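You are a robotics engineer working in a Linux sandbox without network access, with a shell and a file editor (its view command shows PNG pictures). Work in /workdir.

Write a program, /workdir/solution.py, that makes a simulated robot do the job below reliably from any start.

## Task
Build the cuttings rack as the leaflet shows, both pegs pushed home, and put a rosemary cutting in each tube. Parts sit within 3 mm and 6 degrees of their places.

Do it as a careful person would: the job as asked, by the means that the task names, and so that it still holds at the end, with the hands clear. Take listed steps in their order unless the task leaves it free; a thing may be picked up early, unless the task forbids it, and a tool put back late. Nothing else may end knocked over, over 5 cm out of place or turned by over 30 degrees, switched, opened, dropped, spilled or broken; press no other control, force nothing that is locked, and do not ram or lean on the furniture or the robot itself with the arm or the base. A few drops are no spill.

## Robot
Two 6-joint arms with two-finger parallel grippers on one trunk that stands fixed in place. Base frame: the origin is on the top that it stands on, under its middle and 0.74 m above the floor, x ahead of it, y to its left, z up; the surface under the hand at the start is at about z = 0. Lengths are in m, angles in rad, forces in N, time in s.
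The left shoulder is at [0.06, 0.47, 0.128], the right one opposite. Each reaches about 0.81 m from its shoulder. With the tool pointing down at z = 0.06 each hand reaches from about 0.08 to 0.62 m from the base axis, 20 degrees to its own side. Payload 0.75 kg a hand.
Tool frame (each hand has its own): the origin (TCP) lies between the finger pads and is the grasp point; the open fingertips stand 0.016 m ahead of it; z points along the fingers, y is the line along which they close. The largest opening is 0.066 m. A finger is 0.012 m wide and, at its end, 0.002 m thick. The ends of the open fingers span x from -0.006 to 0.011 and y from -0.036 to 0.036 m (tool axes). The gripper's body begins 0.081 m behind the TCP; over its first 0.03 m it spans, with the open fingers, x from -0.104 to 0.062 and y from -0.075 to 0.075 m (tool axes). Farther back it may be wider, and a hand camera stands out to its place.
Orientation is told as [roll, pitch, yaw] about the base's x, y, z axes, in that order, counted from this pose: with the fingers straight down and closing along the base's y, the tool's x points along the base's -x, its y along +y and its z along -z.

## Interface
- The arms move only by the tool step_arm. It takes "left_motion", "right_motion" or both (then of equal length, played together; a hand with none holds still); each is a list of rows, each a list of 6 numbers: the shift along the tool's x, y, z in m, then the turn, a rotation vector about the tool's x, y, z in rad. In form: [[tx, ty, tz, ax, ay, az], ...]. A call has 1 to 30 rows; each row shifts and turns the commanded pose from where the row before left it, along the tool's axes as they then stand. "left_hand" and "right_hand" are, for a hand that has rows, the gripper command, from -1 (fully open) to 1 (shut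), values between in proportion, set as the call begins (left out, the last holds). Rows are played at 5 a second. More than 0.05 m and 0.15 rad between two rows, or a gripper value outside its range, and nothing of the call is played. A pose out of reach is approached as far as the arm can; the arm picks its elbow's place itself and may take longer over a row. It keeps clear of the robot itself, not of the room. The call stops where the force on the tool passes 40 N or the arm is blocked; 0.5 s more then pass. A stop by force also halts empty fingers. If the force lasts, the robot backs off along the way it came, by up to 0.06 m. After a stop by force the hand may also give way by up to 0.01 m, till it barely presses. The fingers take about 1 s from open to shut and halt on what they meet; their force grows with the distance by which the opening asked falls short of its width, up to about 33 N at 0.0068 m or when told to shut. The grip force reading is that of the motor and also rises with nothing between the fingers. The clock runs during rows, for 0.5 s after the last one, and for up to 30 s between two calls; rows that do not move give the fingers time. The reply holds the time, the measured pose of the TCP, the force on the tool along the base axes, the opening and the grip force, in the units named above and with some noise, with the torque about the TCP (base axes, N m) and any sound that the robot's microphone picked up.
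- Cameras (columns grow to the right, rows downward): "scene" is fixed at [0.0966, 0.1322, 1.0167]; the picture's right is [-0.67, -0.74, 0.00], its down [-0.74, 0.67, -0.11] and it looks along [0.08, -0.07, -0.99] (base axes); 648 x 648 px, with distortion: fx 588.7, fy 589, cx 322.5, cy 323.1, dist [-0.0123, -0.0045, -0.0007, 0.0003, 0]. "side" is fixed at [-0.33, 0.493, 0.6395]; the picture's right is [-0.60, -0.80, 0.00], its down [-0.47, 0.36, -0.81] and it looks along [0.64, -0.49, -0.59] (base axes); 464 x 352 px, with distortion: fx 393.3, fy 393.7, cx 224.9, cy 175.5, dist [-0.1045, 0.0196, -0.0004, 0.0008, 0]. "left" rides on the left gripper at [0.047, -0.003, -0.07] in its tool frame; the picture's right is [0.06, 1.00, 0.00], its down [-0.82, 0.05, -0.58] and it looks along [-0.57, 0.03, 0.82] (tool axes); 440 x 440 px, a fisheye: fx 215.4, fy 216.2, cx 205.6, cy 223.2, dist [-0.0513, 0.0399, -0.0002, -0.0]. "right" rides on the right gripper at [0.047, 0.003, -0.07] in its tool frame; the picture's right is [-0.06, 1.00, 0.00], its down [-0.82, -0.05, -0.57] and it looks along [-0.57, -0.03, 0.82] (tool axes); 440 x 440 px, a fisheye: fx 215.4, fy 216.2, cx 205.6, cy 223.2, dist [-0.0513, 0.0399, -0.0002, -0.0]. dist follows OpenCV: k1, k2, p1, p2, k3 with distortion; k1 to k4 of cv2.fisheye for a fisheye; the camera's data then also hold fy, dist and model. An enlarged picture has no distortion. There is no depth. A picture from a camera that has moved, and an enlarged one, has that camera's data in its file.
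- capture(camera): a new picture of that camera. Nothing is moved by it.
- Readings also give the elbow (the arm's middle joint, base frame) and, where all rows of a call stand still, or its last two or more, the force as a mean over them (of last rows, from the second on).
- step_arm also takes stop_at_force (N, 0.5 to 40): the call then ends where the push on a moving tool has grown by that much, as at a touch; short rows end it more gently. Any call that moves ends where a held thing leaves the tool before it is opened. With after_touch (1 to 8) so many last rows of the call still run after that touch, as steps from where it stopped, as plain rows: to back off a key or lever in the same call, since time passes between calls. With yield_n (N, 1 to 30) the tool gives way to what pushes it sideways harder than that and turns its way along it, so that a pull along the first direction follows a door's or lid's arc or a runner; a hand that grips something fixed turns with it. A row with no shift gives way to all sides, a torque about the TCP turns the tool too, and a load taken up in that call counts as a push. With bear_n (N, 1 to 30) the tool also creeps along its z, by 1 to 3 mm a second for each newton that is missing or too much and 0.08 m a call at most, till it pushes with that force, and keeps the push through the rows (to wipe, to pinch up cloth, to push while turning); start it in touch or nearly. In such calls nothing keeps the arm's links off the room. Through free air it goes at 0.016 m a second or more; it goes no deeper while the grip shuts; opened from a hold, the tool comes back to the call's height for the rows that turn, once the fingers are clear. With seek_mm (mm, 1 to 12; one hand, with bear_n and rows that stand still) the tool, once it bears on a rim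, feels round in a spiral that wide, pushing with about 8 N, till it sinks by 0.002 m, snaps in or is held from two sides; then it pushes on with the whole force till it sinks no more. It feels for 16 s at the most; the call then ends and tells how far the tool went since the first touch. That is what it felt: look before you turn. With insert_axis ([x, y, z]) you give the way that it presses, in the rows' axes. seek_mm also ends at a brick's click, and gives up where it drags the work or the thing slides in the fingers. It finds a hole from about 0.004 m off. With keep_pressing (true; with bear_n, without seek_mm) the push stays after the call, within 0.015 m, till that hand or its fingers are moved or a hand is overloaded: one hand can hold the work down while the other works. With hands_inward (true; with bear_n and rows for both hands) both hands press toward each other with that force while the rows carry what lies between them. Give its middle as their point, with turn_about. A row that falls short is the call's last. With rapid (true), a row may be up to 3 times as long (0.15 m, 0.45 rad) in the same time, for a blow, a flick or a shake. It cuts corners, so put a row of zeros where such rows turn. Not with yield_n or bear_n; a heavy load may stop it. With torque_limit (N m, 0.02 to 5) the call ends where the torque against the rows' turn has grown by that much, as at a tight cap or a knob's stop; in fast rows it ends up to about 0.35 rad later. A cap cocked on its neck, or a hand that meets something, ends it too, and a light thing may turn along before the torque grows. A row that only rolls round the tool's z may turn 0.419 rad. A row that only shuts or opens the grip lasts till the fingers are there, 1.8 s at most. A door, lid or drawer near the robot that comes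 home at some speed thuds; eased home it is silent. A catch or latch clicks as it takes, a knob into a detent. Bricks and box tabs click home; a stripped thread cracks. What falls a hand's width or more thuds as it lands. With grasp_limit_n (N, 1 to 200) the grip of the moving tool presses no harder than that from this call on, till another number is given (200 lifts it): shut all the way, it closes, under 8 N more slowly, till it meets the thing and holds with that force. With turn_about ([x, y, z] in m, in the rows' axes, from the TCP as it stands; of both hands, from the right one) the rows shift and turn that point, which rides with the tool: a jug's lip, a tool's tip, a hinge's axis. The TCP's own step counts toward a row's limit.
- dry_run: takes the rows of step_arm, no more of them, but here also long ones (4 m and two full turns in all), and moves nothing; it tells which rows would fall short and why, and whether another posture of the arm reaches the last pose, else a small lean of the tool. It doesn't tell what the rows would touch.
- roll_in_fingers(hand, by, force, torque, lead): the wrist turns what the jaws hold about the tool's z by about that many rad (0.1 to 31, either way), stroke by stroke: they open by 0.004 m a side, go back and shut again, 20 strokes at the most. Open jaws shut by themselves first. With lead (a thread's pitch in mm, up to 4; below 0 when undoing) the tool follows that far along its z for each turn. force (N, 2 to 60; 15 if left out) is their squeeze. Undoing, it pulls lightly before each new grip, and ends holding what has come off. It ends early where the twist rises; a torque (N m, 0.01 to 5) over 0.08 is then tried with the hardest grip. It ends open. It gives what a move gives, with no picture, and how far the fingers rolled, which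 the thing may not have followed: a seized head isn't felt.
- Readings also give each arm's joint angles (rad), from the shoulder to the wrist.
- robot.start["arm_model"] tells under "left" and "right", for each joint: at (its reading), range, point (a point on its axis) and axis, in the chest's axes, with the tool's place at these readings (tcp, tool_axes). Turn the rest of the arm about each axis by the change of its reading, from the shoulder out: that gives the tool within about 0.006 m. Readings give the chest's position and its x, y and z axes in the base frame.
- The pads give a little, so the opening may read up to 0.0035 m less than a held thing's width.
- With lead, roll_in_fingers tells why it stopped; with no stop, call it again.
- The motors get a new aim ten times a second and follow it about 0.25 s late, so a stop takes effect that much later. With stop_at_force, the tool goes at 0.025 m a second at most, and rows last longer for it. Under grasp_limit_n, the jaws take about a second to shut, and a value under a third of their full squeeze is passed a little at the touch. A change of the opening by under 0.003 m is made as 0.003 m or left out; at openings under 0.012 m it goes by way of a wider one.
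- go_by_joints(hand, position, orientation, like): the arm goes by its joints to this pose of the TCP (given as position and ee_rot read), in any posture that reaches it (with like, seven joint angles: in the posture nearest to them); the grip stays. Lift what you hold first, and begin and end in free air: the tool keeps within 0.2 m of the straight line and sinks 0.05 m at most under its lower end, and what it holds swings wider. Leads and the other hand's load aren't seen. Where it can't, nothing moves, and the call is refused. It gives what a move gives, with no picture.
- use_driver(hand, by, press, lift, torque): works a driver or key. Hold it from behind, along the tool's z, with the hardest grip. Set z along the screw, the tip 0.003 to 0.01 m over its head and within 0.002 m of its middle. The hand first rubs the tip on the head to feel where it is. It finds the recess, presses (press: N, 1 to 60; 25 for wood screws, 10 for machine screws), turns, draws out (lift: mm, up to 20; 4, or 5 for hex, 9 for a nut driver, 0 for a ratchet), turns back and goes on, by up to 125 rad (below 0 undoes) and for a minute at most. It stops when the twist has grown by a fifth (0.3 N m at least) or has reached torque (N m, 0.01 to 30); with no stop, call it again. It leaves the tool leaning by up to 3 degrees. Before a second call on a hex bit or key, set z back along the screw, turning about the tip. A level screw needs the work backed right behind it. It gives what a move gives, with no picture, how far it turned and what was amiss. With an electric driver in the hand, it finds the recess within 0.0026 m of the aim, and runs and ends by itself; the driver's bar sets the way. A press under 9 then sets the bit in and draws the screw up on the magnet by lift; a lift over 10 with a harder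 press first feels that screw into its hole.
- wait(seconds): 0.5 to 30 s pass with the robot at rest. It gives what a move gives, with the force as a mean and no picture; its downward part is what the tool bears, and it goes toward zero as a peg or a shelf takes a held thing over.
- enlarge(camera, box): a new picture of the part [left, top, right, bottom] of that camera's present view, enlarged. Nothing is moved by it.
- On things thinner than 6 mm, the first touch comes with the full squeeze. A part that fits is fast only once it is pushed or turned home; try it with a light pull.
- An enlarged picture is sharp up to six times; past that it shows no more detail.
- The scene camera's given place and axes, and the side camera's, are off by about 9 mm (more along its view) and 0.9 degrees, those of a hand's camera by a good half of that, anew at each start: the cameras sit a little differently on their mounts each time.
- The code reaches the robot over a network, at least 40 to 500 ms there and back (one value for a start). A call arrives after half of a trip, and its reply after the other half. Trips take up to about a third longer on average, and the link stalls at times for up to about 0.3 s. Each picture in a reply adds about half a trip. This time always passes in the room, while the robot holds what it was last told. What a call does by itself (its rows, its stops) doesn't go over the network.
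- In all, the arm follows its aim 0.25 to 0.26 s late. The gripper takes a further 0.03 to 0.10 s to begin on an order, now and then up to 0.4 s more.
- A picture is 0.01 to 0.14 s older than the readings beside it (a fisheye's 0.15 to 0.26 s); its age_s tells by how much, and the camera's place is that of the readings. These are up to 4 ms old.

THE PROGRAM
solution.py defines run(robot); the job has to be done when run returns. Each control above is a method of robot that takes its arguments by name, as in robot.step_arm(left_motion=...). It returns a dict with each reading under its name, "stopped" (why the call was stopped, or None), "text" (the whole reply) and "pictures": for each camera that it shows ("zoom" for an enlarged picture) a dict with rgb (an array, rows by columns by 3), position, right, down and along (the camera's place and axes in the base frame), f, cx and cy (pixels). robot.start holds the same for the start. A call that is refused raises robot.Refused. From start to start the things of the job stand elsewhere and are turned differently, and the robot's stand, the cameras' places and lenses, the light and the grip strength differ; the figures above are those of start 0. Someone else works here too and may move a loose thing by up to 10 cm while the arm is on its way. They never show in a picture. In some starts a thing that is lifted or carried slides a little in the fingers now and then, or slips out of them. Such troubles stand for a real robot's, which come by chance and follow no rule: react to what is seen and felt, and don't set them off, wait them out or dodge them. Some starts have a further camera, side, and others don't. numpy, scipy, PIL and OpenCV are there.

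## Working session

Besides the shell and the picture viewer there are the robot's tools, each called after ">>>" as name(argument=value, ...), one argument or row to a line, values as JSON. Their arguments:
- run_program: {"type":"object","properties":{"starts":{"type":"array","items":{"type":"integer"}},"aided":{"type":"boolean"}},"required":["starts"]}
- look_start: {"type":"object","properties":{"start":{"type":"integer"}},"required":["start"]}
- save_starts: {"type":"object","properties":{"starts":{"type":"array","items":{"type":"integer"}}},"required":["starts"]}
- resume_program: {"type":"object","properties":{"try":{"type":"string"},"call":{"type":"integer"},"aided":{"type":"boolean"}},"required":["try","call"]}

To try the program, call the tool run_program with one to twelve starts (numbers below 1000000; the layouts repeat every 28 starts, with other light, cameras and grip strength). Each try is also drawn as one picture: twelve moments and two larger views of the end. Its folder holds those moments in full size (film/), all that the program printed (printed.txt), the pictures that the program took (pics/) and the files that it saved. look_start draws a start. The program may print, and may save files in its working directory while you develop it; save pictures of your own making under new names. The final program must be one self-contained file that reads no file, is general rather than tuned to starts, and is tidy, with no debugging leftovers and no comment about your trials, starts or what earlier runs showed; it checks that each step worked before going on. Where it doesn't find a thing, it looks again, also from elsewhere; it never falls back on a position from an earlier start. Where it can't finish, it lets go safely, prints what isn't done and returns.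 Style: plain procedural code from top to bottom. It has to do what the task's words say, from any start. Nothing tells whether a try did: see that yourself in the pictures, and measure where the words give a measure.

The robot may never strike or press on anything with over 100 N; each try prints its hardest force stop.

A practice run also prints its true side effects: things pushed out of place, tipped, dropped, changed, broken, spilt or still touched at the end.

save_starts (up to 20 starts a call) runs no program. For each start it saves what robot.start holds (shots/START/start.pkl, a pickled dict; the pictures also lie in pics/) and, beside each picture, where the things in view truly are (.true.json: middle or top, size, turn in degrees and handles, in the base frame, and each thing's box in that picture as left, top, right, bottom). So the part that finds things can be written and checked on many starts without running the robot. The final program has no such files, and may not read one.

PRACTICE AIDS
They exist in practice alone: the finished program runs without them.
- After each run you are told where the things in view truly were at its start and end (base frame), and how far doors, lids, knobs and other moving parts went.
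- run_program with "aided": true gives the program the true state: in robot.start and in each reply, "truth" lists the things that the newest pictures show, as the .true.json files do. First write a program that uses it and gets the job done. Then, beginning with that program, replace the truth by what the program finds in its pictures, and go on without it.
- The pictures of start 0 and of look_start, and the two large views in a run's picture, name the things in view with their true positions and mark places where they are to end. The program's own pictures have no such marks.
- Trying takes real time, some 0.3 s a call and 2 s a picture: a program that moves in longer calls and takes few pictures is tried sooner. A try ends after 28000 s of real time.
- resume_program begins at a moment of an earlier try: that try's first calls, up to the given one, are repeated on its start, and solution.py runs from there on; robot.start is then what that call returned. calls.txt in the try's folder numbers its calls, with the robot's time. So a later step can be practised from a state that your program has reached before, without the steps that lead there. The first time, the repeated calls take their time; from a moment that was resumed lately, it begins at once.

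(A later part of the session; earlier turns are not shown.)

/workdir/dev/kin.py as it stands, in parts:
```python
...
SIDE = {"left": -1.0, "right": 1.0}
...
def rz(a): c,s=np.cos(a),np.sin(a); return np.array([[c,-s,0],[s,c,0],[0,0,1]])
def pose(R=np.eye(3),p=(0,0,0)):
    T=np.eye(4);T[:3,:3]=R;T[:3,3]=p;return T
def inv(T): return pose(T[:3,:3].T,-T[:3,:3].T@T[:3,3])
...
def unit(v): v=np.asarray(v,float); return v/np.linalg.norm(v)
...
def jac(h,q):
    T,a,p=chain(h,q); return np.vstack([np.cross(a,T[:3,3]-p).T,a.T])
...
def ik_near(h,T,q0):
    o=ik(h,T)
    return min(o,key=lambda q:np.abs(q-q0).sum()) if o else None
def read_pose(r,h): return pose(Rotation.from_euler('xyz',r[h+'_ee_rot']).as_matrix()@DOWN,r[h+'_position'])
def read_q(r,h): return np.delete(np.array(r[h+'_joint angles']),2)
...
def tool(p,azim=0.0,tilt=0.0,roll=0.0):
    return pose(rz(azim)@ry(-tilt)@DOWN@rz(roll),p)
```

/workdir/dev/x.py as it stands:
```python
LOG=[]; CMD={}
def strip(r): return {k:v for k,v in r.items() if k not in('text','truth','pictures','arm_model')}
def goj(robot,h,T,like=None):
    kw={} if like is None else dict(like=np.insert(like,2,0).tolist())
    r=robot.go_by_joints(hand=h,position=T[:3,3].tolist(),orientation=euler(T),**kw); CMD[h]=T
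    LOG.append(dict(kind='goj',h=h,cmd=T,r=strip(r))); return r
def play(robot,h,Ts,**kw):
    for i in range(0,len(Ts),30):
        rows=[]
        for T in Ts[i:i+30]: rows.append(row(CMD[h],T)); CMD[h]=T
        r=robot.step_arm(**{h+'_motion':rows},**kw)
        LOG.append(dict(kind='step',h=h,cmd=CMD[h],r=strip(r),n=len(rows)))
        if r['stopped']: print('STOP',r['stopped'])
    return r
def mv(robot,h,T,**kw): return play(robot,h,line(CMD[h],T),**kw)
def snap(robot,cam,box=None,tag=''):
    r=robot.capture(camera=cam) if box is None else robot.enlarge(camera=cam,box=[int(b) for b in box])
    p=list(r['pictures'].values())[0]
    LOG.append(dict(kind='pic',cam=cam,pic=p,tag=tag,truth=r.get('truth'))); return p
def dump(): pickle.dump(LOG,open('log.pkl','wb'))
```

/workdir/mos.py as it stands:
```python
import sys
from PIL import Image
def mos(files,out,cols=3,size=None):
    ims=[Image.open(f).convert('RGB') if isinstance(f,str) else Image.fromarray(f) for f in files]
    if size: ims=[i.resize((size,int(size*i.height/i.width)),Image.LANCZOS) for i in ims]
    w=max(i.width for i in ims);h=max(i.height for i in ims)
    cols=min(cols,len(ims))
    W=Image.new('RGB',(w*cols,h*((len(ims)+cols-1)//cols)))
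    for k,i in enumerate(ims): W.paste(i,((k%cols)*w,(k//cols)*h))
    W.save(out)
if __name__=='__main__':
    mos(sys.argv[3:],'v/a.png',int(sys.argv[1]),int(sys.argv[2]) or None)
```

>>> run_program(
  starts=[4,6,13],
)

```text
start 4: the program crashed; ended at 41 s after 44 calls; force stops 0; side effects: none; picture: runs/006_start4/film.png
truly, at the start (base frame, m): slate base middle [0.265, 0.118, 0.012], turned -87.0 degrees; oak rail middle [0.371, 0.107, 0.008], turned -92.0 degrees; oak upright middle [0.376, 0.315, 0.081], turned -90.0 degrees; walnut peg middle [0.289, 0.311, 0.05], turned 77.0 degrees; clear tube middle [0.226, 0.375, 0.067], turned -90.0 degrees; clear tube middle [0.286, 0.375, 0.067], turned -90.0 degrees; clear tube middle [0.346, 0.375, 0.067], turned -90.0 degrees; clear tube middle [0.406, 0.375, 0.067], turned -90.0 degrees; oak upright middle [0.376, -0.115, 0.091], turned -90.0 degrees; walnut peg middle [0.24, -0.124, 0.06], turned -85.0 degrees; corked cutting middle [0.134, -0.019, 0.015], turned -54.0 degrees; corked cutting middle [0.152, -0.275, 0.014], turned -53.0 degrees; corked cutting middle [0.071, -0.114, 0.015], turned 102.0 degrees; corked cutting middle [0.484, -0.18, 0.015], turned -143.0 degrees; rack leaflet middle [0.557, 0.135, 0.133], turned -95.0 degrees; water tank middle [0.399, -0.305, 0.05], turned -90.0 degrees
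truly, at the end (base frame, m): slate base middle [0.265, 0.118, 0.012], turned -87.0 degrees; oak rail middle [0.371, 0.107, 0.008], turned -92.0 degrees; oak upright middle [0.376, 0.315, 0.081], turned -90.0 degrees; walnut peg middle [0.289, 0.311, 0.05], turned 77.0 degrees; clear tube middle [0.226, 0.375, 0.067], turned -90.0 degrees; clear tube middle [0.286, 0.375, 0.067], turned -90.0 degrees; clear tube middle [0.346, 0.375, 0.067], turned -90.0 degrees; clear tube middle [0.406, 0.375, 0.067], turned -90.0 degrees; oak upright middle [0.376, -0.115, 0.091], turned -90.0 degrees; walnut peg middle [0.24, -0.124, 0.06], turned -85.0 degrees; corked cutting middle [0.134, -0.019, 0.015], turned -54.0 degrees; corked cutting middle [0.152, -0.275, 0.014], turned -53.0 degrees; corked cutting middle [0.071, -0.114, 0.015], turned 102.0 degrees; corked cutting middle [0.484, -0.18, 0.015], turned -143.0 degrees; rack leaflet middle [0.557, 0.135, 0.133], turned -95.0 degrees; water tank middle [0.399, -0.305, 0.05], turned -90.0 degrees
time: 1.5
left_position: [0.2796, 0.1539, 0.2452]
left_ee_rot: [0.017, 0.009, -0.002]
left_force: [-2.2, 3.3, -3.3]
left_wrist_torque: [0.19, 0.1, -0.01]
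left_opening: 0.066
left_grip_force: 0.0
left_joint angles: [0.965, 0.101, 0.0, 1.388, -0.002, 1.672, 0.962]
left_elbow: [0.1109, 0.3961, 0.4201]

Traceback (most recent call last):
  File "solution.py", line 77, in run
    r=goj(robot,h,T); print(r['text'][:300])
  File "solution.py", line 57, in goj
    r=robot.go_by_joints(hand=h,position=T[:3,3].tolist(),orientation=euler(T),**kw); CMD[h]=T
Refused: it found no way there; nothing moved

start 6: the program crashed; ended at 44 s after 44 calls; force stops 0; side effects: none; picture: runs/006_start6/film.png
truly, at the start (base frame, m): slate base middle [0.285, 0.108, 0.012], turned -95.0 degrees; oak rail middle [0.393, 0.1, 0.008], turned -89.0 degrees; oak upright middle [0.376, 0.315, 0.081], turned -90.0 degrees; walnut peg middle [0.275, 0.324, 0.05], turned -98.0 degrees; clear tube middle [0.226, 0.375, 0.067], turned -90.0 degrees; clear tube middle [0.286, 0.375, 0.067], turned -90.0 degrees; clear tube middle [0.346, 0.375, 0.067], turned -90.0 degrees; clear tube middle [0.406, 0.375, 0.067], turned -90.0 degrees; oak upright middle [0.376, -0.115, 0.091], turned -90.0 degrees; walnut peg middle [0.261, -0.133, 0.06], turned 150.0 degrees; corked cutting middle [0.161, -0.057, 0.014], turned -31.0 degrees; corked cutting middle [0.121, 0.087, 0.015], turned -153.0 degrees; corked cutting middle [0.147, -0.143, 0.014], turned -177.0 degrees; corked cutting middle [0.247, -0.294, 0.015], turned -104.0 degrees; rack leaflet middle [0.56, 0.072, 0.133], turned -92.0 degrees; water tank middle [0.399, -0.305, 0.05], turned -90.0 degrees
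truly, at the end (base frame, m): slate base middle [0.285, 0.108, 0.012], turned -95.0 degrees; oak rail middle [0.393, 0.1, 0.008], turned -89.0 degrees; oak upright middle [0.376, 0.315, 0.081], turned -90.0 degrees; walnut peg middle [0.275, 0.324, 0.05], turned -98.0 degrees; clear tube middle [0.226, 0.375, 0.067], turned -90.0 degrees; clear tube middle [0.286, 0.375, 0.067], turned -90.0 degrees; clear tube middle [0.346, 0.375, 0.067], turned -90.0 degrees; clear tube middle [0.406, 0.375, 0.067], turned -90.0 degrees; oak upright middle [0.376, -0.115, 0.091], turned -90.0 degrees; walnut peg middle [0.261, -0.133, 0.06], turned 150.0 degrees; corked cutting middle [0.161, -0.057, 0.014], turned -31.0 degrees; corked cutting middle [0.121, 0.087, 0.015], turned -153.0 degrees; corked cutting middle [0.147, -0.143, 0.014], turned -177.0 degrees; corked cutting middle [0.247, -0.294, 0.015], turned -104.0 degrees; rack leaflet middle [0.56, 0.072, 0.133], turned -92.0 degrees; water tank middle [0.399, -0.305, 0.05], turned -90.0 degrees
time: 1.4
left_position: [0.2792, 0.154, 0.2451]
left_ee_rot: [0.017, 0.01, 0.0]
left_force: [-3.6, 4.4, -3.4]
left_wrist_torque: [0.15, 0.05, -0.01]
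left_opening: 0.066
left_grip_force: 0.1
left_joint angles: [0.965, 0.101, 0.0, 1.389, 0.0, 1.672, 0.963]
left_elbow: [0.1112, 0.3961, 0.4201]
right_p
Traceback (most recent call last):
  File "solution.py", line 77, in run
    r=goj(robot,h,T); print(r['text'][:300])
  File "solution.py", line 57, in goj
    r=robot.go_by_joints(hand=h,position=T[:3,3].tolist(),orientation=euler(T),**kw); CMD[h]=T
Refused: it found no way there; nothing moved

start 13: the program ran to its end; ended at 77 s after 86 calls; force stops 0; side effects: none; picture: runs/006_start13/film.png
truly, at the start (base frame, m): slate base middle [0.196, -0.013, 0.012], turned 70.0 degrees; oak rail middle [0.355, 0.009, 0.008], turned -96.0 degrees; oak upright middle [0.376, 0.215, 0.081], turned -90.0 degrees; walnut peg middle [0.277, 0.232, 0.05], turned -95.0 degrees; clear tube middle [0.226, 0.275, 0.067], turned -90.0 degrees; clear tube middle [0.286, 0.275, 0.067], turned -90.0 degrees; clear tube middle [0.346, 0.275, 0.067], turned -90.0 degrees; clear tube middle [0.406, 0.275, 0.067], turned -90.0 degrees; oak upright middle [0.376, -0.215, 0.091], turned -90.0 degrees; walnut peg middle [0.289, -0.233, 0.06], turned -108.0 degrees; corked cutting middle [0.023, -0.28, 0.015], turned 156.0 degrees; corked cutting middle [0.143, -0.254, 0.015], turned -171.0 degrees; corked cutting middle [0.324, -0.33, 0.015], turned 57.0 degrees; corked cutting middle [0.429, -0.345, 0.014], turned -131.0 degrees; rack leaflet middle [0.565, 0.058, 0.133], turned -94.0 degrees; water tank middle [0.399, -0.405, 0.05], turned -90.0 degrees
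truly, at the end (base frame, m): slate base middle [0.196, -0.013, 0.012], turned 70.0 degrees; oak rail middle [0.355, 0.009, 0.008], turned -96.0 degrees; oak upright middle [0.376, 0.215, 0.081], turned -90.0 degrees; walnut peg middle [0.277, 0.232, 0.05], turned -95.0 degrees; clear tube middle [0.226, 0.275, 0.067], turned -90.0 degrees; clear tube middle [0.286, 0.275, 0.067], turned -90.0 degrees; clear tube middle [0.346, 0.275, 0.067], turned -90.0 degrees; clear tube middle [0.406, 0.275, 0.067], turned -90.0 degrees; oak upright middle [0.376, -0.215, 0.091], turned -90.0 degrees; walnut peg middle [0.289, -0.233, 0.06], turned -108.0 degrees; corked cutting middle [0.023, -0.28, 0.015], turned 156.0 degrees; corked cutting middle [0.143, -0.254, 0.015], turned -171.0 degrees; corked cutting middle [0.324, -0.33, 0.015], turned 57.0 degrees; corked cutting middle [0.429, -0.345, 0.014], turned -131.0 degrees; rack leaflet middle [0.565, 0.058, 0.133], turned -94.0 degrees; water tank middle [0.399, -0.405, 0.05], turned -90.0 degrees
time: 1.0
left_position: [0.2839, 0.1456, 0.2363]
left_ee_rot: [0.025, 0.017, 0.001]
left_force: [4.0, -5.2, 2.2]
left_wrist_torque: [-0.09, -0.04, -0.03]
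left_opening: 0.066
left_grip_force: 0.0
left_joint angles: [0.965, 0.14, 0.0, 1.367, 0.002, 1.665, 0.967]
left_elbow: [0.117, 0.3871, 0.417]
rig
time: 39.7
left_position: [0.2825, -0.0022, 0.2526]
left_ee_rot: [0.002, -0.662, -0.995]
left_force: [2.6, -4.6, 2.4]
left_wrist_torque: [0.12, 0.08, 0.02]
left_opening: 0.066
left_grip_force: 0.1
left_joint angles: [1.173, 0.141, 0.0, 1.452, -0.143, 0.902, 0.23]
left_elbow: [0.099, 0.377, 0.4167]
r
```

```bash
cd /workdir; ls -d runs/*
```

```text
runs/003_start4
runs/004_start4
runs/005_start4
runs/006_start13
runs/006_start4
runs/006_start6
```

```bash
cd /workdir; cat > a1.py <<'E'
exec(open('dev/kin.py').read())
np.set_printoptions(precision=1,suppress=True,linewidth=200)
L=pickle.load(open('runs/006_start13/log.pkl','rb'))
for e in L:
    h=e['h'];r=e['r'];q=read_q(r,h);qc=ik_near(h,e['cmd'],q)
    J=jac(h,q); tau=J.T@np.r_[r[h+'_force'],r[h+'_wrist_torque']]
    print(e['kind'][0],'err',np.round(1000*(qc-q)).astype(int),'q',np.round(1000*q).astype(int),'tau*10',np.round(tau*10,1))
E
python3 a1.py
```

```text
g err [  4 -40   6  -2   3   2] q [ 965  140 1367    2 1665  967] tau*10 [ -1.   -2.6 -19.2  -0.4 -13.9  -0.3]
s err [  3 -32  -5   1   6   7] q [ 970  138 1372    7 1670  970] tau*10 [ -3.1  -1.4 -12.4  -1.4  -8.7   0.4]
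s err [  3 -26 -11   4   7   4] q [ 974  138 1372   12 1677  981] tau*10 [ 1.1 12.  11.5 -0.1  0.6 -0.2]
s err [  4 -18 -15   5   8   3] q [ 977  136 1370   19 1684  990] tau*10 [-1.6  7.  11.9 -1.5  4.1 -0.2]
s err [  4 -12  -7   2  -3   4] q [ 981  136 1356   30 1703  997] tau*10 [ 2.1  8.1 18.   0.4  7.8 -0.1]
s err [  5  -8 -11   3   5   7] q [ 984  138 1354   37 1703 1002] tau*10 [-0.2  7.4 14.7 -0.9  6.  -0.1]
s err [  3  -2 -14   6   4   8] q [ 990  138 1351   42 1712 1009] tau*10 [-2.3  4.6 17.8 -2.4  9.9  0. ]
s err [  4  -3 -11   4   1   2] q [ 993  145 1342   52 1723 1023] tau*10 [-1.   6.3 23.1 -1.3 13.   0.1]
s err [  0 -11  -5  -4  -7   3] q [ 993  147 1342   52 1723 1014] tau*10 [ 3.3  7.1 14.4  1.6  7.7  0.5]
s err [ -2 -17   1   0  -2   0] q [ 991  147 1342   40 1710 1009] tau*10 [ 1.5 -3.5 -8.3  1.3 -3.  -0.2]
s err [ -3 -23   3  -3  -3  -3] q [ 988  147 1346   35 1703 1004] tau*10 [  1.   -6.5 -17.2   0.9  -8.5   0.1]
s err [ -3 -29   4   0  -4  -7] q [ 984  147 1351   24 1696 1000] tau*10 [  1.8   1.2 -10.5   1.6  -7.3   0. ]
s err [ -4 -33   5   0  -5   1] q [ 981  145 1356   16 1689  984] tau*10 [ -0.5  -3.2 -17.    0.1 -10.2   0.4]
s err [ -3 -39   4  -1  -6  -2] q [ 976  145 1363    9 1682  979] tau*10 [  3.   -0.7 -20.2   2.1 -14.2   0.1]
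s err [ -1 -43   8  -7  -9  -3] q [ 970  143 1365    7 1677  972] tau*10 [  1.7  -1.9 -20.    1.3 -12.7   0.2]
s err [ -2 -39   5  -6  -3  -4] q [ 967  133 1374   -2 1663  965] tau*10 [  0.8  -2.  -19.3   0.5 -12.9   0.2]
s err [ -4 -43   8   0 -10  -2] q [ 965  131 1377  -16 1662  955] tau*10 [  4.3   0.8 -16.1   2.4 -11.4   0.3]
s err [ -5 -40   5  -1  -5  -4] q [ 962  122 1386  -23 1649  949] tau*10 [ -0.4  -1.9 -21.8  -0.2 -14.6   0.1]
s err [ -3 -37   2  -2  -3   2] q [ 956  113 1395  -30 1639  935] tau*10 [ -1.1  -1.7 -20.2  -0.8 -13.2  -0. ]
s err [ -4 -36   0  -2   1  -3] q [ 953  106 1403  -38 1627  932] tau*10 [  1.8  -2.  -20.9   0.9 -13.6   0.1]
s err [ -1 -37   2   1  -5  -4] q [ 946  101 1407  -49 1625  925] tau*10 [ -0.5  -0.6 -18.   -0.6 -12.4  -0.3]
s err [ -1 -41   5  -5  -8   0] q [ 942   99 1410  -51 1620  913] tau*10 [  0.8  -0.6 -19.    0.2 -13.1   0.1]
s err [  3 -35  -1   3   0   8] q [ 942   99 1410  -51 1620  913] tau*10 [ -2.8  -3.7 -22.6  -2.1 -13.9  -0.3]
s err [  3 -28  -7   5   1   2] q [ 946   98 1410  -45 1627  927] tau*10 [ 1.2  2.6  0.1  0.4 -2.8 -0.3]
s err [  2 -22 -10   5   2   3] q [ 951   98 1407  -37 1634  934] tau*10 [ 0.1  7.   9.4 -0.1  3.1 -0.1]
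s err [  4 -16 -12   2   3   6] q [ 953   98 1403  -26 1641  939] tau*10 [ 0.7  9.4 15.9  0.2  5.5 -0.1]
s err [  3 -10 -10   3  -3   5] q [ 958   98 1395  -19 1655  948] tau*10 [-3.   7.4 17.7 -1.8  8.  -0.2]
s err [  3  -4 -12   4   4   8] q [ 962   98 1391  -12 1656  953] tau*10 [ 0.7 -0.3 15.3 -0.  10.5  0. ]
s err [ 4 -5 -8  2 -1  4] q [ 965  105 1381   -2 1669  965] tau*10 [-1.3  9.  21.5 -0.6 10.  -0.1]
s err [  3   0 -14   5   4   5] q [ 970  106 1381    3 1672  972] tau*10 [ 1.1  1.1 16.3 -0.1 10.3 -0.1]
s err [  5  -5 -11   2   2   9] q [ 972  117 1372   14 1682  976] tau*10 [-0.5  7.7 20.2 -0.8  9.6 -0. ]
s err [  2  -2 -13   7   4   2] q [ 979  120 1368   17 1688  991] tau*10 [-3.1  6.7 19.9 -1.9  9.9 -0.1]
s err [  4  -3 -12   6   4   4] q [ 981  127 1361   26 1696  997] tau*10 [-0.1  6.6 18.6 -0.7  9.2 -0. ]
s err [  5  -4 -11   3   3   7] q [ 984  134 1354   37 1705 1002] tau*10 [-0.9  5.5 19.8 -1.3 10.6 -0.2]
s err [ 5 -5 -7  1 -1  3] q [ 988  141 1344   47 1717 1014] tau*10 [-2.7  4.4 16.6 -2.1  9.  -0.1]
s err [  0  -1 -11   5   5   0] q [ 997  143 1342   51 1719 1025] tau*10 [-2.3  2.1 12.5 -2.2  7.9 -0.2]
s err [ 0 -9 -5 -3 -3 -4] q [ 993  145 1342   51 1719 1021] tau*10 [-1.3  0.2 10.  -1.   6.8  0.1]
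s err [ -2 -15   1  -4  -6   2] q [ 991  145 1342   44 1714 1007] tau*10 [ 1.2 -3.9 -4.8  1.3 -0.2  0. ]
s err [  1 -21   2  -8  -3   1] q [ 984  145 1347   40 1703 1000] tau*10 [  1.   -8.5 -13.3   1.7  -3.8   0.2]
s err [ -2 -27   2  -2  -3  -4] q [ 983  145 1353   26 1695  997] tau*10 [ -0.4  -4.7 -15.7   0.5  -8.4  -0. ]
s err [ -4 -31   1  -1  -4  -1] q [ 981  143 1360   17 1688  986] tau*10 [  0.9  -1.7 -18.1   0.9 -11.9   0. ]
s err [ -3 -37   6  -2  -8  -2] q [ 976  143 1361   10 1684  979] tau*10 [  2.8   0.8 -11.8   2.   -8.9  -0. ]
s err [ -5 -40   6  -2  -6  -7] q [ 974  140 1367    2 1674  976] tau*10 [  1.5  -1.7 -19.2   1.1 -12.8  -0. ]
g err [  4 -34   2  -3  -9  -3] q [1173  141 1452 -143  902  230] tau*10 [ -2.2  -4.6 -17.3  -1.2  -9.7   0.2]
s err [  5 -27  -4   0   0   1] q [1176  140 1452 -138  901  234] tau*10 [-0.8  3.8 -2.3 -0.5 -3.7 -0.1]
s err [  2 -21 -10   4   3   0] q [1183  140 1452 -134  906  243] tau*10 [ 3.2  2.3  3.7  0.6  1.1 -0.5]
s err [  4 -15 -14  -3   2   7] q [1185  140 1450 -119  915  244] tau*10 [-3.5 14.4 20.6 -0.3  9.1  0.1]
s err [  3  -9 -17   3   5   8] q [1190  140 1447 -117  920  251] tau*10 [ 0.1  7.5 18.   0.8  9.4  0.2]
s err [  1  -6 -11   7  -4  -4] q [1196  143 1435 -113  937  271] tau*10 [-0.1  7.4 23.3  0.8 13.5 -0. ]
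s err [  4  -5 -13   5   2   1] q [1197  148 1431 -103  939  274] tau*10 [-4.7  8.5 22.8 -1.2 12.9 -0.3]
s err [ 2 -8 -9  4 -4  2] q [1203  157 1421  -94  953  281] tau*10 [-1.8  3.6 19.3 -0.1 12.  -0.2]
s err [ -2 -14  -3   1 -10  -6] q [1203  157 1421  -99  951  281] tau*10 [3.2 0.7 2.5 1.6 2.1 0.1]
s err [  0 -20   3  -5  -9   3] q [1197  157 1421 -101  942  264] tau*10 [-0.6 -5.2 -7.8 -0.2 -3.2  0. ]
s err [ -3 -26   4  -4  -9  -3] q [1196  157 1426 -110  934  262] tau*10 [  4.7  -4.5 -15.3   1.3  -8.7   0.1]
s err [ -3 -32   5   0 -12  -9] q [1192  157 1431 -122  929  260] tau*10 [ -2.1  -2.1 -15.1  -1.   -9.4   0. ]
s err [ -2 -36   2  -4  -4  -1] q [1187  155 1440 -126  913  244] tau*10 [  2.2  -7.1 -20.8   0.  -11.8   0.1]
s err [ -2 -42   6  -5 -12  -4] q [1183  155 1442 -133  913  239] tau*10 [  0.4  -2.8 -17.9  -0.5 -10.9   0.2]
s err [ -1 -41   2 -10  -6   4] q [1178  148 1452 -136  899  223] tau*10 [  4.   -1.4 -19.5   0.9 -12.7   0.4]
s err [  0 -42   3  -7  -5   1] q [1173  143 1457 -147  890  218] tau*10 [  2.4  -2.7 -20.9   0.  -13.2   0.3]
s err [  0 -41   2  -5  -4  -5] q [1169  136 1464 -157  881  216] tau*10 [  4.5   1.2 -14.9   1.1 -10.3   0.4]
s err [ -1 -44   6  -6 -11   2] q [1166  133 1466 -164  880  201] tau*10 [  0.1  -3.4 -22.2  -0.7 -13.5   0.3]
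s err [ -1 -41   1  -2  -6  -4] q [1162  124 1477 -176  867  199] tau*10 [  5.6  -0.4 -19.3   0.8 -12.7   0.1]
s err [  0 -40   0  -8  -6   4] q [1157  117 1484 -178  859  183] tau*10 [  2.8   4.2 -17.8  -0.1 -13.    0. ]
s err [ -2 -41  -2  -2  -1  -6] q [1155  112 1492 -192  846  185] tau*10 [  5.6   2.2 -16.9   1.1 -11.5   0.2]
s err [ -1 -43   2  -7  -9   3] q [1150  108 1494 -195  846  168] tau*10 [  0.4  -1.5 -15.7  -0.6  -9.5   0.1]
s err [  3 -34  -6   3  -5   1] q [1150  105 1496 -197  850  178] tau*10 [ 0.5 15.4 10.2  1.1  1.2  0.3]
s err [  3 -28 -10  -1   1   5] q [1154  105 1494 -185  852  182] tau*10 [-2.1 10.8 14.5 -0.1  5.9 -0.4]
s err [  6 -22 -14  -2   1   8] q [1155  105 1492 -176  860  187] tau*10 [-3.9  4.1 13.6 -0.9  7.5 -0.4]
s err [  3 -16 -13   5   2  -3] q [1162  105 1485 -175  867  206] tau*10 [-2.3  9.4 20.5  0.2 10.7 -0.3]
s err [  3 -10 -14   6   3   0] q [1166  105 1480 -168  874  211] tau*10 [-3.1  7.3 15.7 -0.2  8.8 -0.3]
s err [  4  -4 -15   3   2   3] q [1169  105 1475 -157  883  216] tau*10 [-1.7  0.5 15.1 -0.2  9.9 -0.2]
s err [  4  -1 -19   4   8   5] q [1173  108 1473 -150  885  222] tau*10 [-1.7  1.5 15.4  0.   9.7 -0.1]
s err [  5  -4 -13  -4  -3  12] q [1176  117 1461 -134  904  223] tau*10 [-3.7  6.7 21.8 -1.  12.5 -0.6]
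s err [  3  -5 -14   4   1   0] q [1182  124 1456 -134  908  243] tau*10 [-1.8  3.4 18.3  0.2 11.1  0.2]
s err [  2  -2 -16   5   8   3] q [1187  127 1452 -127  909  248] tau*10 [-4.7  0.1 14.2 -1.4  9.4 -0.5]
s err [  4  -7 -12  -4  -4   9] q [1189  138 1442 -110  929  250] tau*10 [ 0.3 10.  22.5  0.6 11.8 -0.5]
s err [  5  -4 -14   2   1   2] q [1192  141 1438 -108  932  265] tau*10 [-3.6  3.5 21.1 -1.1 13.3 -0.3]
s err [  5  -2 -18   3   6   3] q [1196  145 1436 -101  935  272] tau*10 [ 0.2  9.4 22.   0.4 11.9 -0.3]
s err [  4  -5 -12   1   0   5] q [1201  154 1424  -91  949  278] tau*10 [ 3.   5.  21.6  1.2 13.  -0.4]
s err [  0 -11  -4  -4  -8  -4] q [1201  154 1422  -94  949  279] tau*10 [0.7 2.4 9.7 1.3 7.  0.6]
s err [  1 -17  -2 -10  -2   3] q [1196  154 1426  -96  935  264] tau*10 [  4.8  -5.7 -10.1   1.6  -4.4   0.3]
s err [ -3 -23   4   1 -10  -3] q [1196  154 1426 -115  935  262] tau*10 [ 3.8 -4.2 -9.6  1.2 -5.1  0.2]
s err [ -5 -29   7   4 -12  -9] q [1194  154 1429 -126  929  260] tau*10 [  3.1  -9.4 -20.1   0.5 -10.4   0.2]
s err [ -2 -35   2  -4  -4   2] q [1187  154 1440 -126  913  241] tau*10 [  7.1  -1.7 -19.5   0.9 -12.6  -0.3]
s err [ -2 -41   5  -7  -8  -2] q [1183  154 1443 -131  909  237] tau*10 [  0.9  -4.7 -23.6  -0.3 -14.3   0.2]
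s err [ -5 -43   2   2  -6  -7] q [1182  150 1452 -148  899  234] tau*10 [  0.6  -2.1 -19.9  -0.1 -12.7   0.4]
```

```bash
cd /workdir; cat > dev/cam.py <<'E'
def cam_pose(p): 
    U,_,V=np.linalg.svd(np.column_stack([p['right'],p['down'],p['along']])); return pose(U@V,p['position'])
def to_pixel(p,X):
    X=np.asarray(X,float); z=np.maximum(X[...,2],1e-6); model=p.get('model')
    if model=='fisheye':
        r=np.hypot(X[...,0],X[...,1])+1e-12; t=np.arctan2(r,X[...,2]); k=p['dist']; t2=t*t
        s=t*(1+t2*(k[0]+t2*(k[1]+t2*(k[2]+t2*k[3]))))/r; x,y=X[...,0]*s,X[...,1]*s
    else:
        x,y=X[...,0]/z,X[...,1]/z
        if model=='radial':
            k=p['dist']; r2=np.minimum(x*x+y*y,2.0); s=1+r2*(k[0]+r2*(k[1]+r2*k[4]))
            x,y=x*s+2*k[2]*x*y+k[3]*(r2+2*x*x),y*s+k[2]*(r2+2*y*y)+2*k[3]*x*y
    return np.stack([p['f']*x+p['cx'],p.get('fy',p['f'])*y+p['cy']],-1)
def apply(T,P): return np.asarray(P)@T[:3,:3].T+T[:3,3]
def project(p,P,C=None): return to_pixel(p,apply(inv(cam_pose(p) if C is None else C),P))
E
cat > dev/e3.py <<'E'
def run(robot):
    S=robot.start
    MOUNT={h:inv(read_pose(S,h))@cam_pose(S['pictures'][h]) for h in SIDE}
    for h in SIDE:
        s=SIDE[h]; T=read_pose(S,h); CMD[h]=T
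        goj(robot,h,tool([0.25,-0.6*s,0.32],-0.6*s))
    sc=snap(robot,'scene',tag='all')
    th={}
    for t in S['truth']: th.setdefault(t['name'],[]).append(t)
    def szoom(P,half,tag):
        u=project(sc,np.array(P)); return snap(robot,'scene',[u[0]-half,u[1]-half,u[0]+half,u[1]+half],tag)
    B=np.array(th['slate base'][0]['centre'])
    szoom(B,110,'base'); szoom(th['oak rail'][0]['centre'],110,'rail')
    for t in th['walnut peg']: szoom(t['centre'],40,'peg')
    for t in th['oak upright']: szoom(t['centre'],40,'upright')
    for t in th['corked cutting']: szoom(t['centre'],40,'cutting')
    szoom([0.316,0.245,0.04],90,'lefth'); szoom([0.316,-0.245,0.04],90,'righth')
    szoom([0.58,-0.1,0.08],50,'leaf')
    def view(h,target,dist,azim,elev,half,tag):
        target=np.array(target); d=rz(azim)@np.array([np.cos(elev),0,-np.sin(elev)])
        dt=unit(MOUNT[h][:3,:3]@[0,-0.45,1])
        tilt=np.pi/2-elev-np.arctan2(-dt[0],dt[2])
        T=tool([0,0,0],azim,tilt); T[:3,3]=target-d*dist-T[:3,:3]@MOUNT[h][:3,3]
        print(tag,T[:3,3].round(3),round(tilt,2))
        try: r=goj(robot,h,T)
        except robot.Refused as e: print('ref',tag,e); return
        LOG.append(dict(kind='wait',h=h,r=strip(robot.wait(seconds=0.5))))
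        p=snap(robot,h,tag=tag)
        if half:
            u=project(p,target); snap(robot,h,[max(0,u[0]-half),max(0,u[1]-half),u[0]+half,u[1]+half],tag)
    h='right'
    U=[0.376,-0.215,0.1]
    view(h,U,0.2,np.pi/2,0.6,90,'up_side')
    view(h,U,0.2,1.0,0.6,90,'up_side2')
    view(h,U,0.2,0.1,0.6,90,'up_front')
    view(h,[0.376,-0.215,0.135],0.18,0.5,0.6,37,'up_top')
    P=[t['centre'] for t in th['walnut peg'] if t['centre'][1]<0][0]
    view(h,P,0.2,np.pi/2,0.8,60,'peg_side')
    view(h,P,0.2,0.2,1.3,60,'peg_top')
    C=th['corked cutting']
    view(h,min(C,key=lambda t:abs(t['centre'][0]-0.14))['centre'],0.2,np.pi/2,1.3,60,'cut_top')
    view(h,[0.143,-0.254,0.015],0.2,0.0,1.0,60,'cut_end')
    rng=np.random.default_rng(0)
    for h in ('right','left'):
        s=SIDE[h]
        for k in range(22):
            view(h,B+[0.08+rng.uniform(-.05,.05),-s*rng.uniform(0.0,0.12),0],rng.uniform(0.28,0.36),s*rng.uniform(-0.3,1.7),rng.uniform(0.7,1.6),0,'cal')
        if h=='left':
            view(h,[0.286,0.275,0.08],0.22,-0.9,0.7,90,'tube')
            view(h,[0.286,0.275,0.125],0.2,-0.9,1.2,40,'tube_top')
            view(h,B+[0.04,0.11,0.01],0.16,-0.9,1.0,70,'slot')
        goj(robot,h,tool([0.25,-0.6*s,0.32],-0.6*s))
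    goj(robot,'left',tool([0.28,0.1,0.25],0,0))
    goj(robot,'right',tool([0.26,-0.2,0.28],np.pi/2,1.35))
    snap(robot,'right',tag='grip'); snap(robot,'right',[110,30,330,250],tag='grip')
    goj(robot,'left',tool([0.28,0.1,0.25],-np.pi/2,0))
    snap(robot,'right',tag='grip'); snap(robot,'right',[110,30,330,250],tag='grip')
    dump()
E
cat dev/kin.py dev/cam.py dev/x.py dev/e3.py > solution.py
```

```text
(no output)
```

>>> run_program(
  starts=[13],
  aided=true,
)

```text
start 13: the program ran to its end; ended at 191 s after 191 calls; force stops 0; side effects: none; picture: runs/007_start13/film.png
truly, at the start (base frame, m): slate base middle [0.196, -0.013, 0.012], turned 70.0 degrees; oak rail middle [0.355, 0.009, 0.008], turned -96.0 degrees; oak upright middle [0.376, 0.215, 0.081], turned -90.0 degrees; walnut peg middle [0.277, 0.232, 0.05], turned -95.0 degrees; clear tube middle [0.226, 0.275, 0.067], turned -90.0 degrees; clear tube middle [0.286, 0.275, 0.067], turned -90.0 degrees; clear tube middle [0.346, 0.275, 0.067], turned -90.0 degrees; clear tube middle [0.406, 0.275, 0.067], turned -90.0 degrees; oak upright middle [0.376, -0.215, 0.091], turned -90.0 degrees; walnut peg middle [0.289, -0.233, 0.06], turned -108.0 degrees; corked cutting middle [0.023, -0.28, 0.015], turned 156.0 degrees; corked cutting middle [0.143, -0.254, 0.015], turned -171.0 degrees; corked cutting middle [0.324, -0.33, 0.015], turned 57.0 degrees; corked cutting middle [0.429, -0.345, 0.014], turned -131.0 degrees; rack leaflet middle [0.565, 0.058, 0.133], turned -94.0 degrees; water tank middle [0.399, -0.405, 0.05], turned -90.0 degrees
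truly, at the end (base frame, m): slate base middle [0.196, -0.013, 0.012], turned 70.0 degrees; oak rail middle [0.355, 0.009, 0.008], turned -96.0 degrees; oak upright middle [0.376, 0.215, 0.081], turned -90.0 degrees; walnut peg middle [0.277, 0.232, 0.05], turned -95.0 degrees; clear tube middle [0.226, 0.275, 0.067], turned -90.0 degrees; clear tube middle [0.286, 0.275, 0.067], turned -90.0 degrees; clear tube middle [0.346, 0.275, 0.067], turned -90.0 degrees; clear tube middle [0.406, 0.275, 0.067], turned -90.0 degrees; oak upright middle [0.376, -0.215, 0.091], turned -90.0 degrees; walnut peg middle [0.289, -0.233, 0.06], turned -108.0 degrees; corked cutting middle [0.023, -0.28, 0.015], turned 156.0 degrees; corked cutting middle [0.143, -0.254, 0.015], turned -171.0 degrees; corked cutting middle [0.324, -0.33, 0.015], turned 57.0 degrees; corked cutting middle [0.429, -0.345, 0.014], turned -131.0 degrees; rack leaflet middle [0.565, 0.058, 0.133], turned -94.0 degrees; water tank middle [0.399, -0.405, 0.05], turned -90.0 degrees
up_side [ 0.379 -0.297  0.197] 0.78
up_side2 [ 0.334 -0.285  0.197] 0.78
up_front [ 0.295 -0.226  0.197] 0.78
up_top [ 0.32  -0.249  0.22 ] 0.78
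peg_side [ 0.292 -0.294  0.171] 0.58
peg_top [ 0.289 -0.236  0.187] 0.08
cut_top [ 0.146 -0.254  0.142] 0.08
cut_end [ 0.105 -0.257  0.136] 0.38
cal [ 0.294 -0.049  0.22 ] -0.05
cal [ 0.337 -0.069  0.273] -0.16
ref cal it found no way there; nothing moved
cal [ 0.283 -0.01   0.284] 0.03
ref cal it found no way there; nothing moved
cal [ 0.162 -0.145  0.244] 0.3
cal [ 0.205 -0.07   0.265] 0.13
cal [ 0.244 -0.175  0.291] 0.1
cal [ 0.276 -0.108  0.221] 0.21
cal [ 0.259 -0.185  0.263] 0.36
cal [ 0.196 -0.089  0.245] 0.33
cal [ 0.317 -0.043  0.266] -0.07
cal [ 0.188 -0.023  0.259] 0.38
cal [ 0.071 -0.097  0.217] 0.64
cal [ 0.209 -0.108  0.204] 0.41
cal [ 0.139 -0.111  0.234] 0.59
cal [ 0.294 -0.191  0.242] 0.23
cal [ 0.274 -0.182  0.28 ] 0.27
cal [ 0.279 -0.157  0.243] 0.31
cal [ 0.273 -0.099  0.289] 0.03
cal [ 0.327 -0.094  0.215] -0.2
cal [ 0.324 -0.034  0.294] -0.06
ref cal it found no way there; nothing moved
cal [ 0.274 -0.171  0.247] 0.44
cal [ 0.254 -0.063  0.289] 0.02
cal [ 0.27  -0.011  0.273] -0.0
ref cal it found no way there; nothing moved
cal [0.256 0.225 0.178] 0.62
cal [0.167 0.144 0.255] 0.45
cal [0.15  0.091 0.21 ] 0.42
cal [0.2   0.148 0.249] 0.42
cal [0.275 0.186 0.245] 0.35
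cal [0.179 0.06  0.263] 0.32
cal [ 0.317 -0.005  0.281] -0.07
ref cal it found no way there; nothing moved
cal [0.178 0.113 0.199] 0.44
cal [0.28  0.232 0.18 ] 0.63
cal [0.268 0.048 0.255] -0.02
cal [0.251 0.098 0.273] 0.22
cal [0.275 0.108 0.241] -0.11
cal [0.31  0.09  0.291] 0.01
cal [0.306 0.033 0.227] 0.04
cal [0.201 0.083 0.281] 0.16
cal [0.28  0.057 0.255] -0.2
cal [0.291 0.045 0.271] 0.15
cal [0.201 0.017 0.263] 0.16
cal [0.28  0.111 0.222] 0.01
cal [0.196 0.148 0.18 ] 0.6
cal [0.268 0.104 0.253] -0.01
tube [0.234 0.345 0.196] 0.68
tube_top [0.279 0.288 0.25 ] 0.18
slot [0.228 0.112 0.108] 0.38
```

```bash
cd /workdir; python3 -c "
import pickle
from mos import mos
L=pickle.load(open('runs/007_start13/log.pkl','rb'))
P=[e for e in L if e['kind']=='pic']
print([(i,e['tag']) for i,e in enumerate(P) if e['tag']!='cal'])
mos([P[i]['pic']['rgb'] for i in (0,1,2,3,4,7)],'v/a.png',3)
Z=[e['pic']['rgb'] for e in P if e['cam']!='scene' and 'model' not in e['pic']]
mos(Z[:12],'v/b.png',4)
mos([e['pic']['rgb'] for e in P if e['tag']=='grip']+[P[13]['pic']['rgb']],'v/c.png',3,600)
"
```

```text
[(0, 'all'), (1, 'base'), (2, 'rail'), (3, 'peg'), (4, 'peg'), (5, 'upright'), (6, 'upright'), (7, 'cutting'), (8, 'cutting'), (9, 'cutting'), (10, 'cutting'), (11, 'lefth'), (12, 'righth'), (13, 'leaf'), (14, 'up_side'), (15, 'up_side'), (16, 'up_side2'), (17, 'up_side2'), (18, 'up_front'), (19, 'up_front'), (20, 'up_top'), (21, 'up_top'), (22, 'peg_side'), (23, 'peg_side'), (24, 'peg_top'), (25, 'peg_top'), (26, 'cut_top'), (27, 'cut_top'), (28, 'cut_end'), (29, 'cut_end'), (69, 'tube'), (70, 'tube'), (71, 'tube_top'), (72, 'tube_top'), (73, 'slot'), (74, 'slot'), (75, 'grip'), (76, 'grip'), (77, 'grip'), (78, 'grip')]
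```

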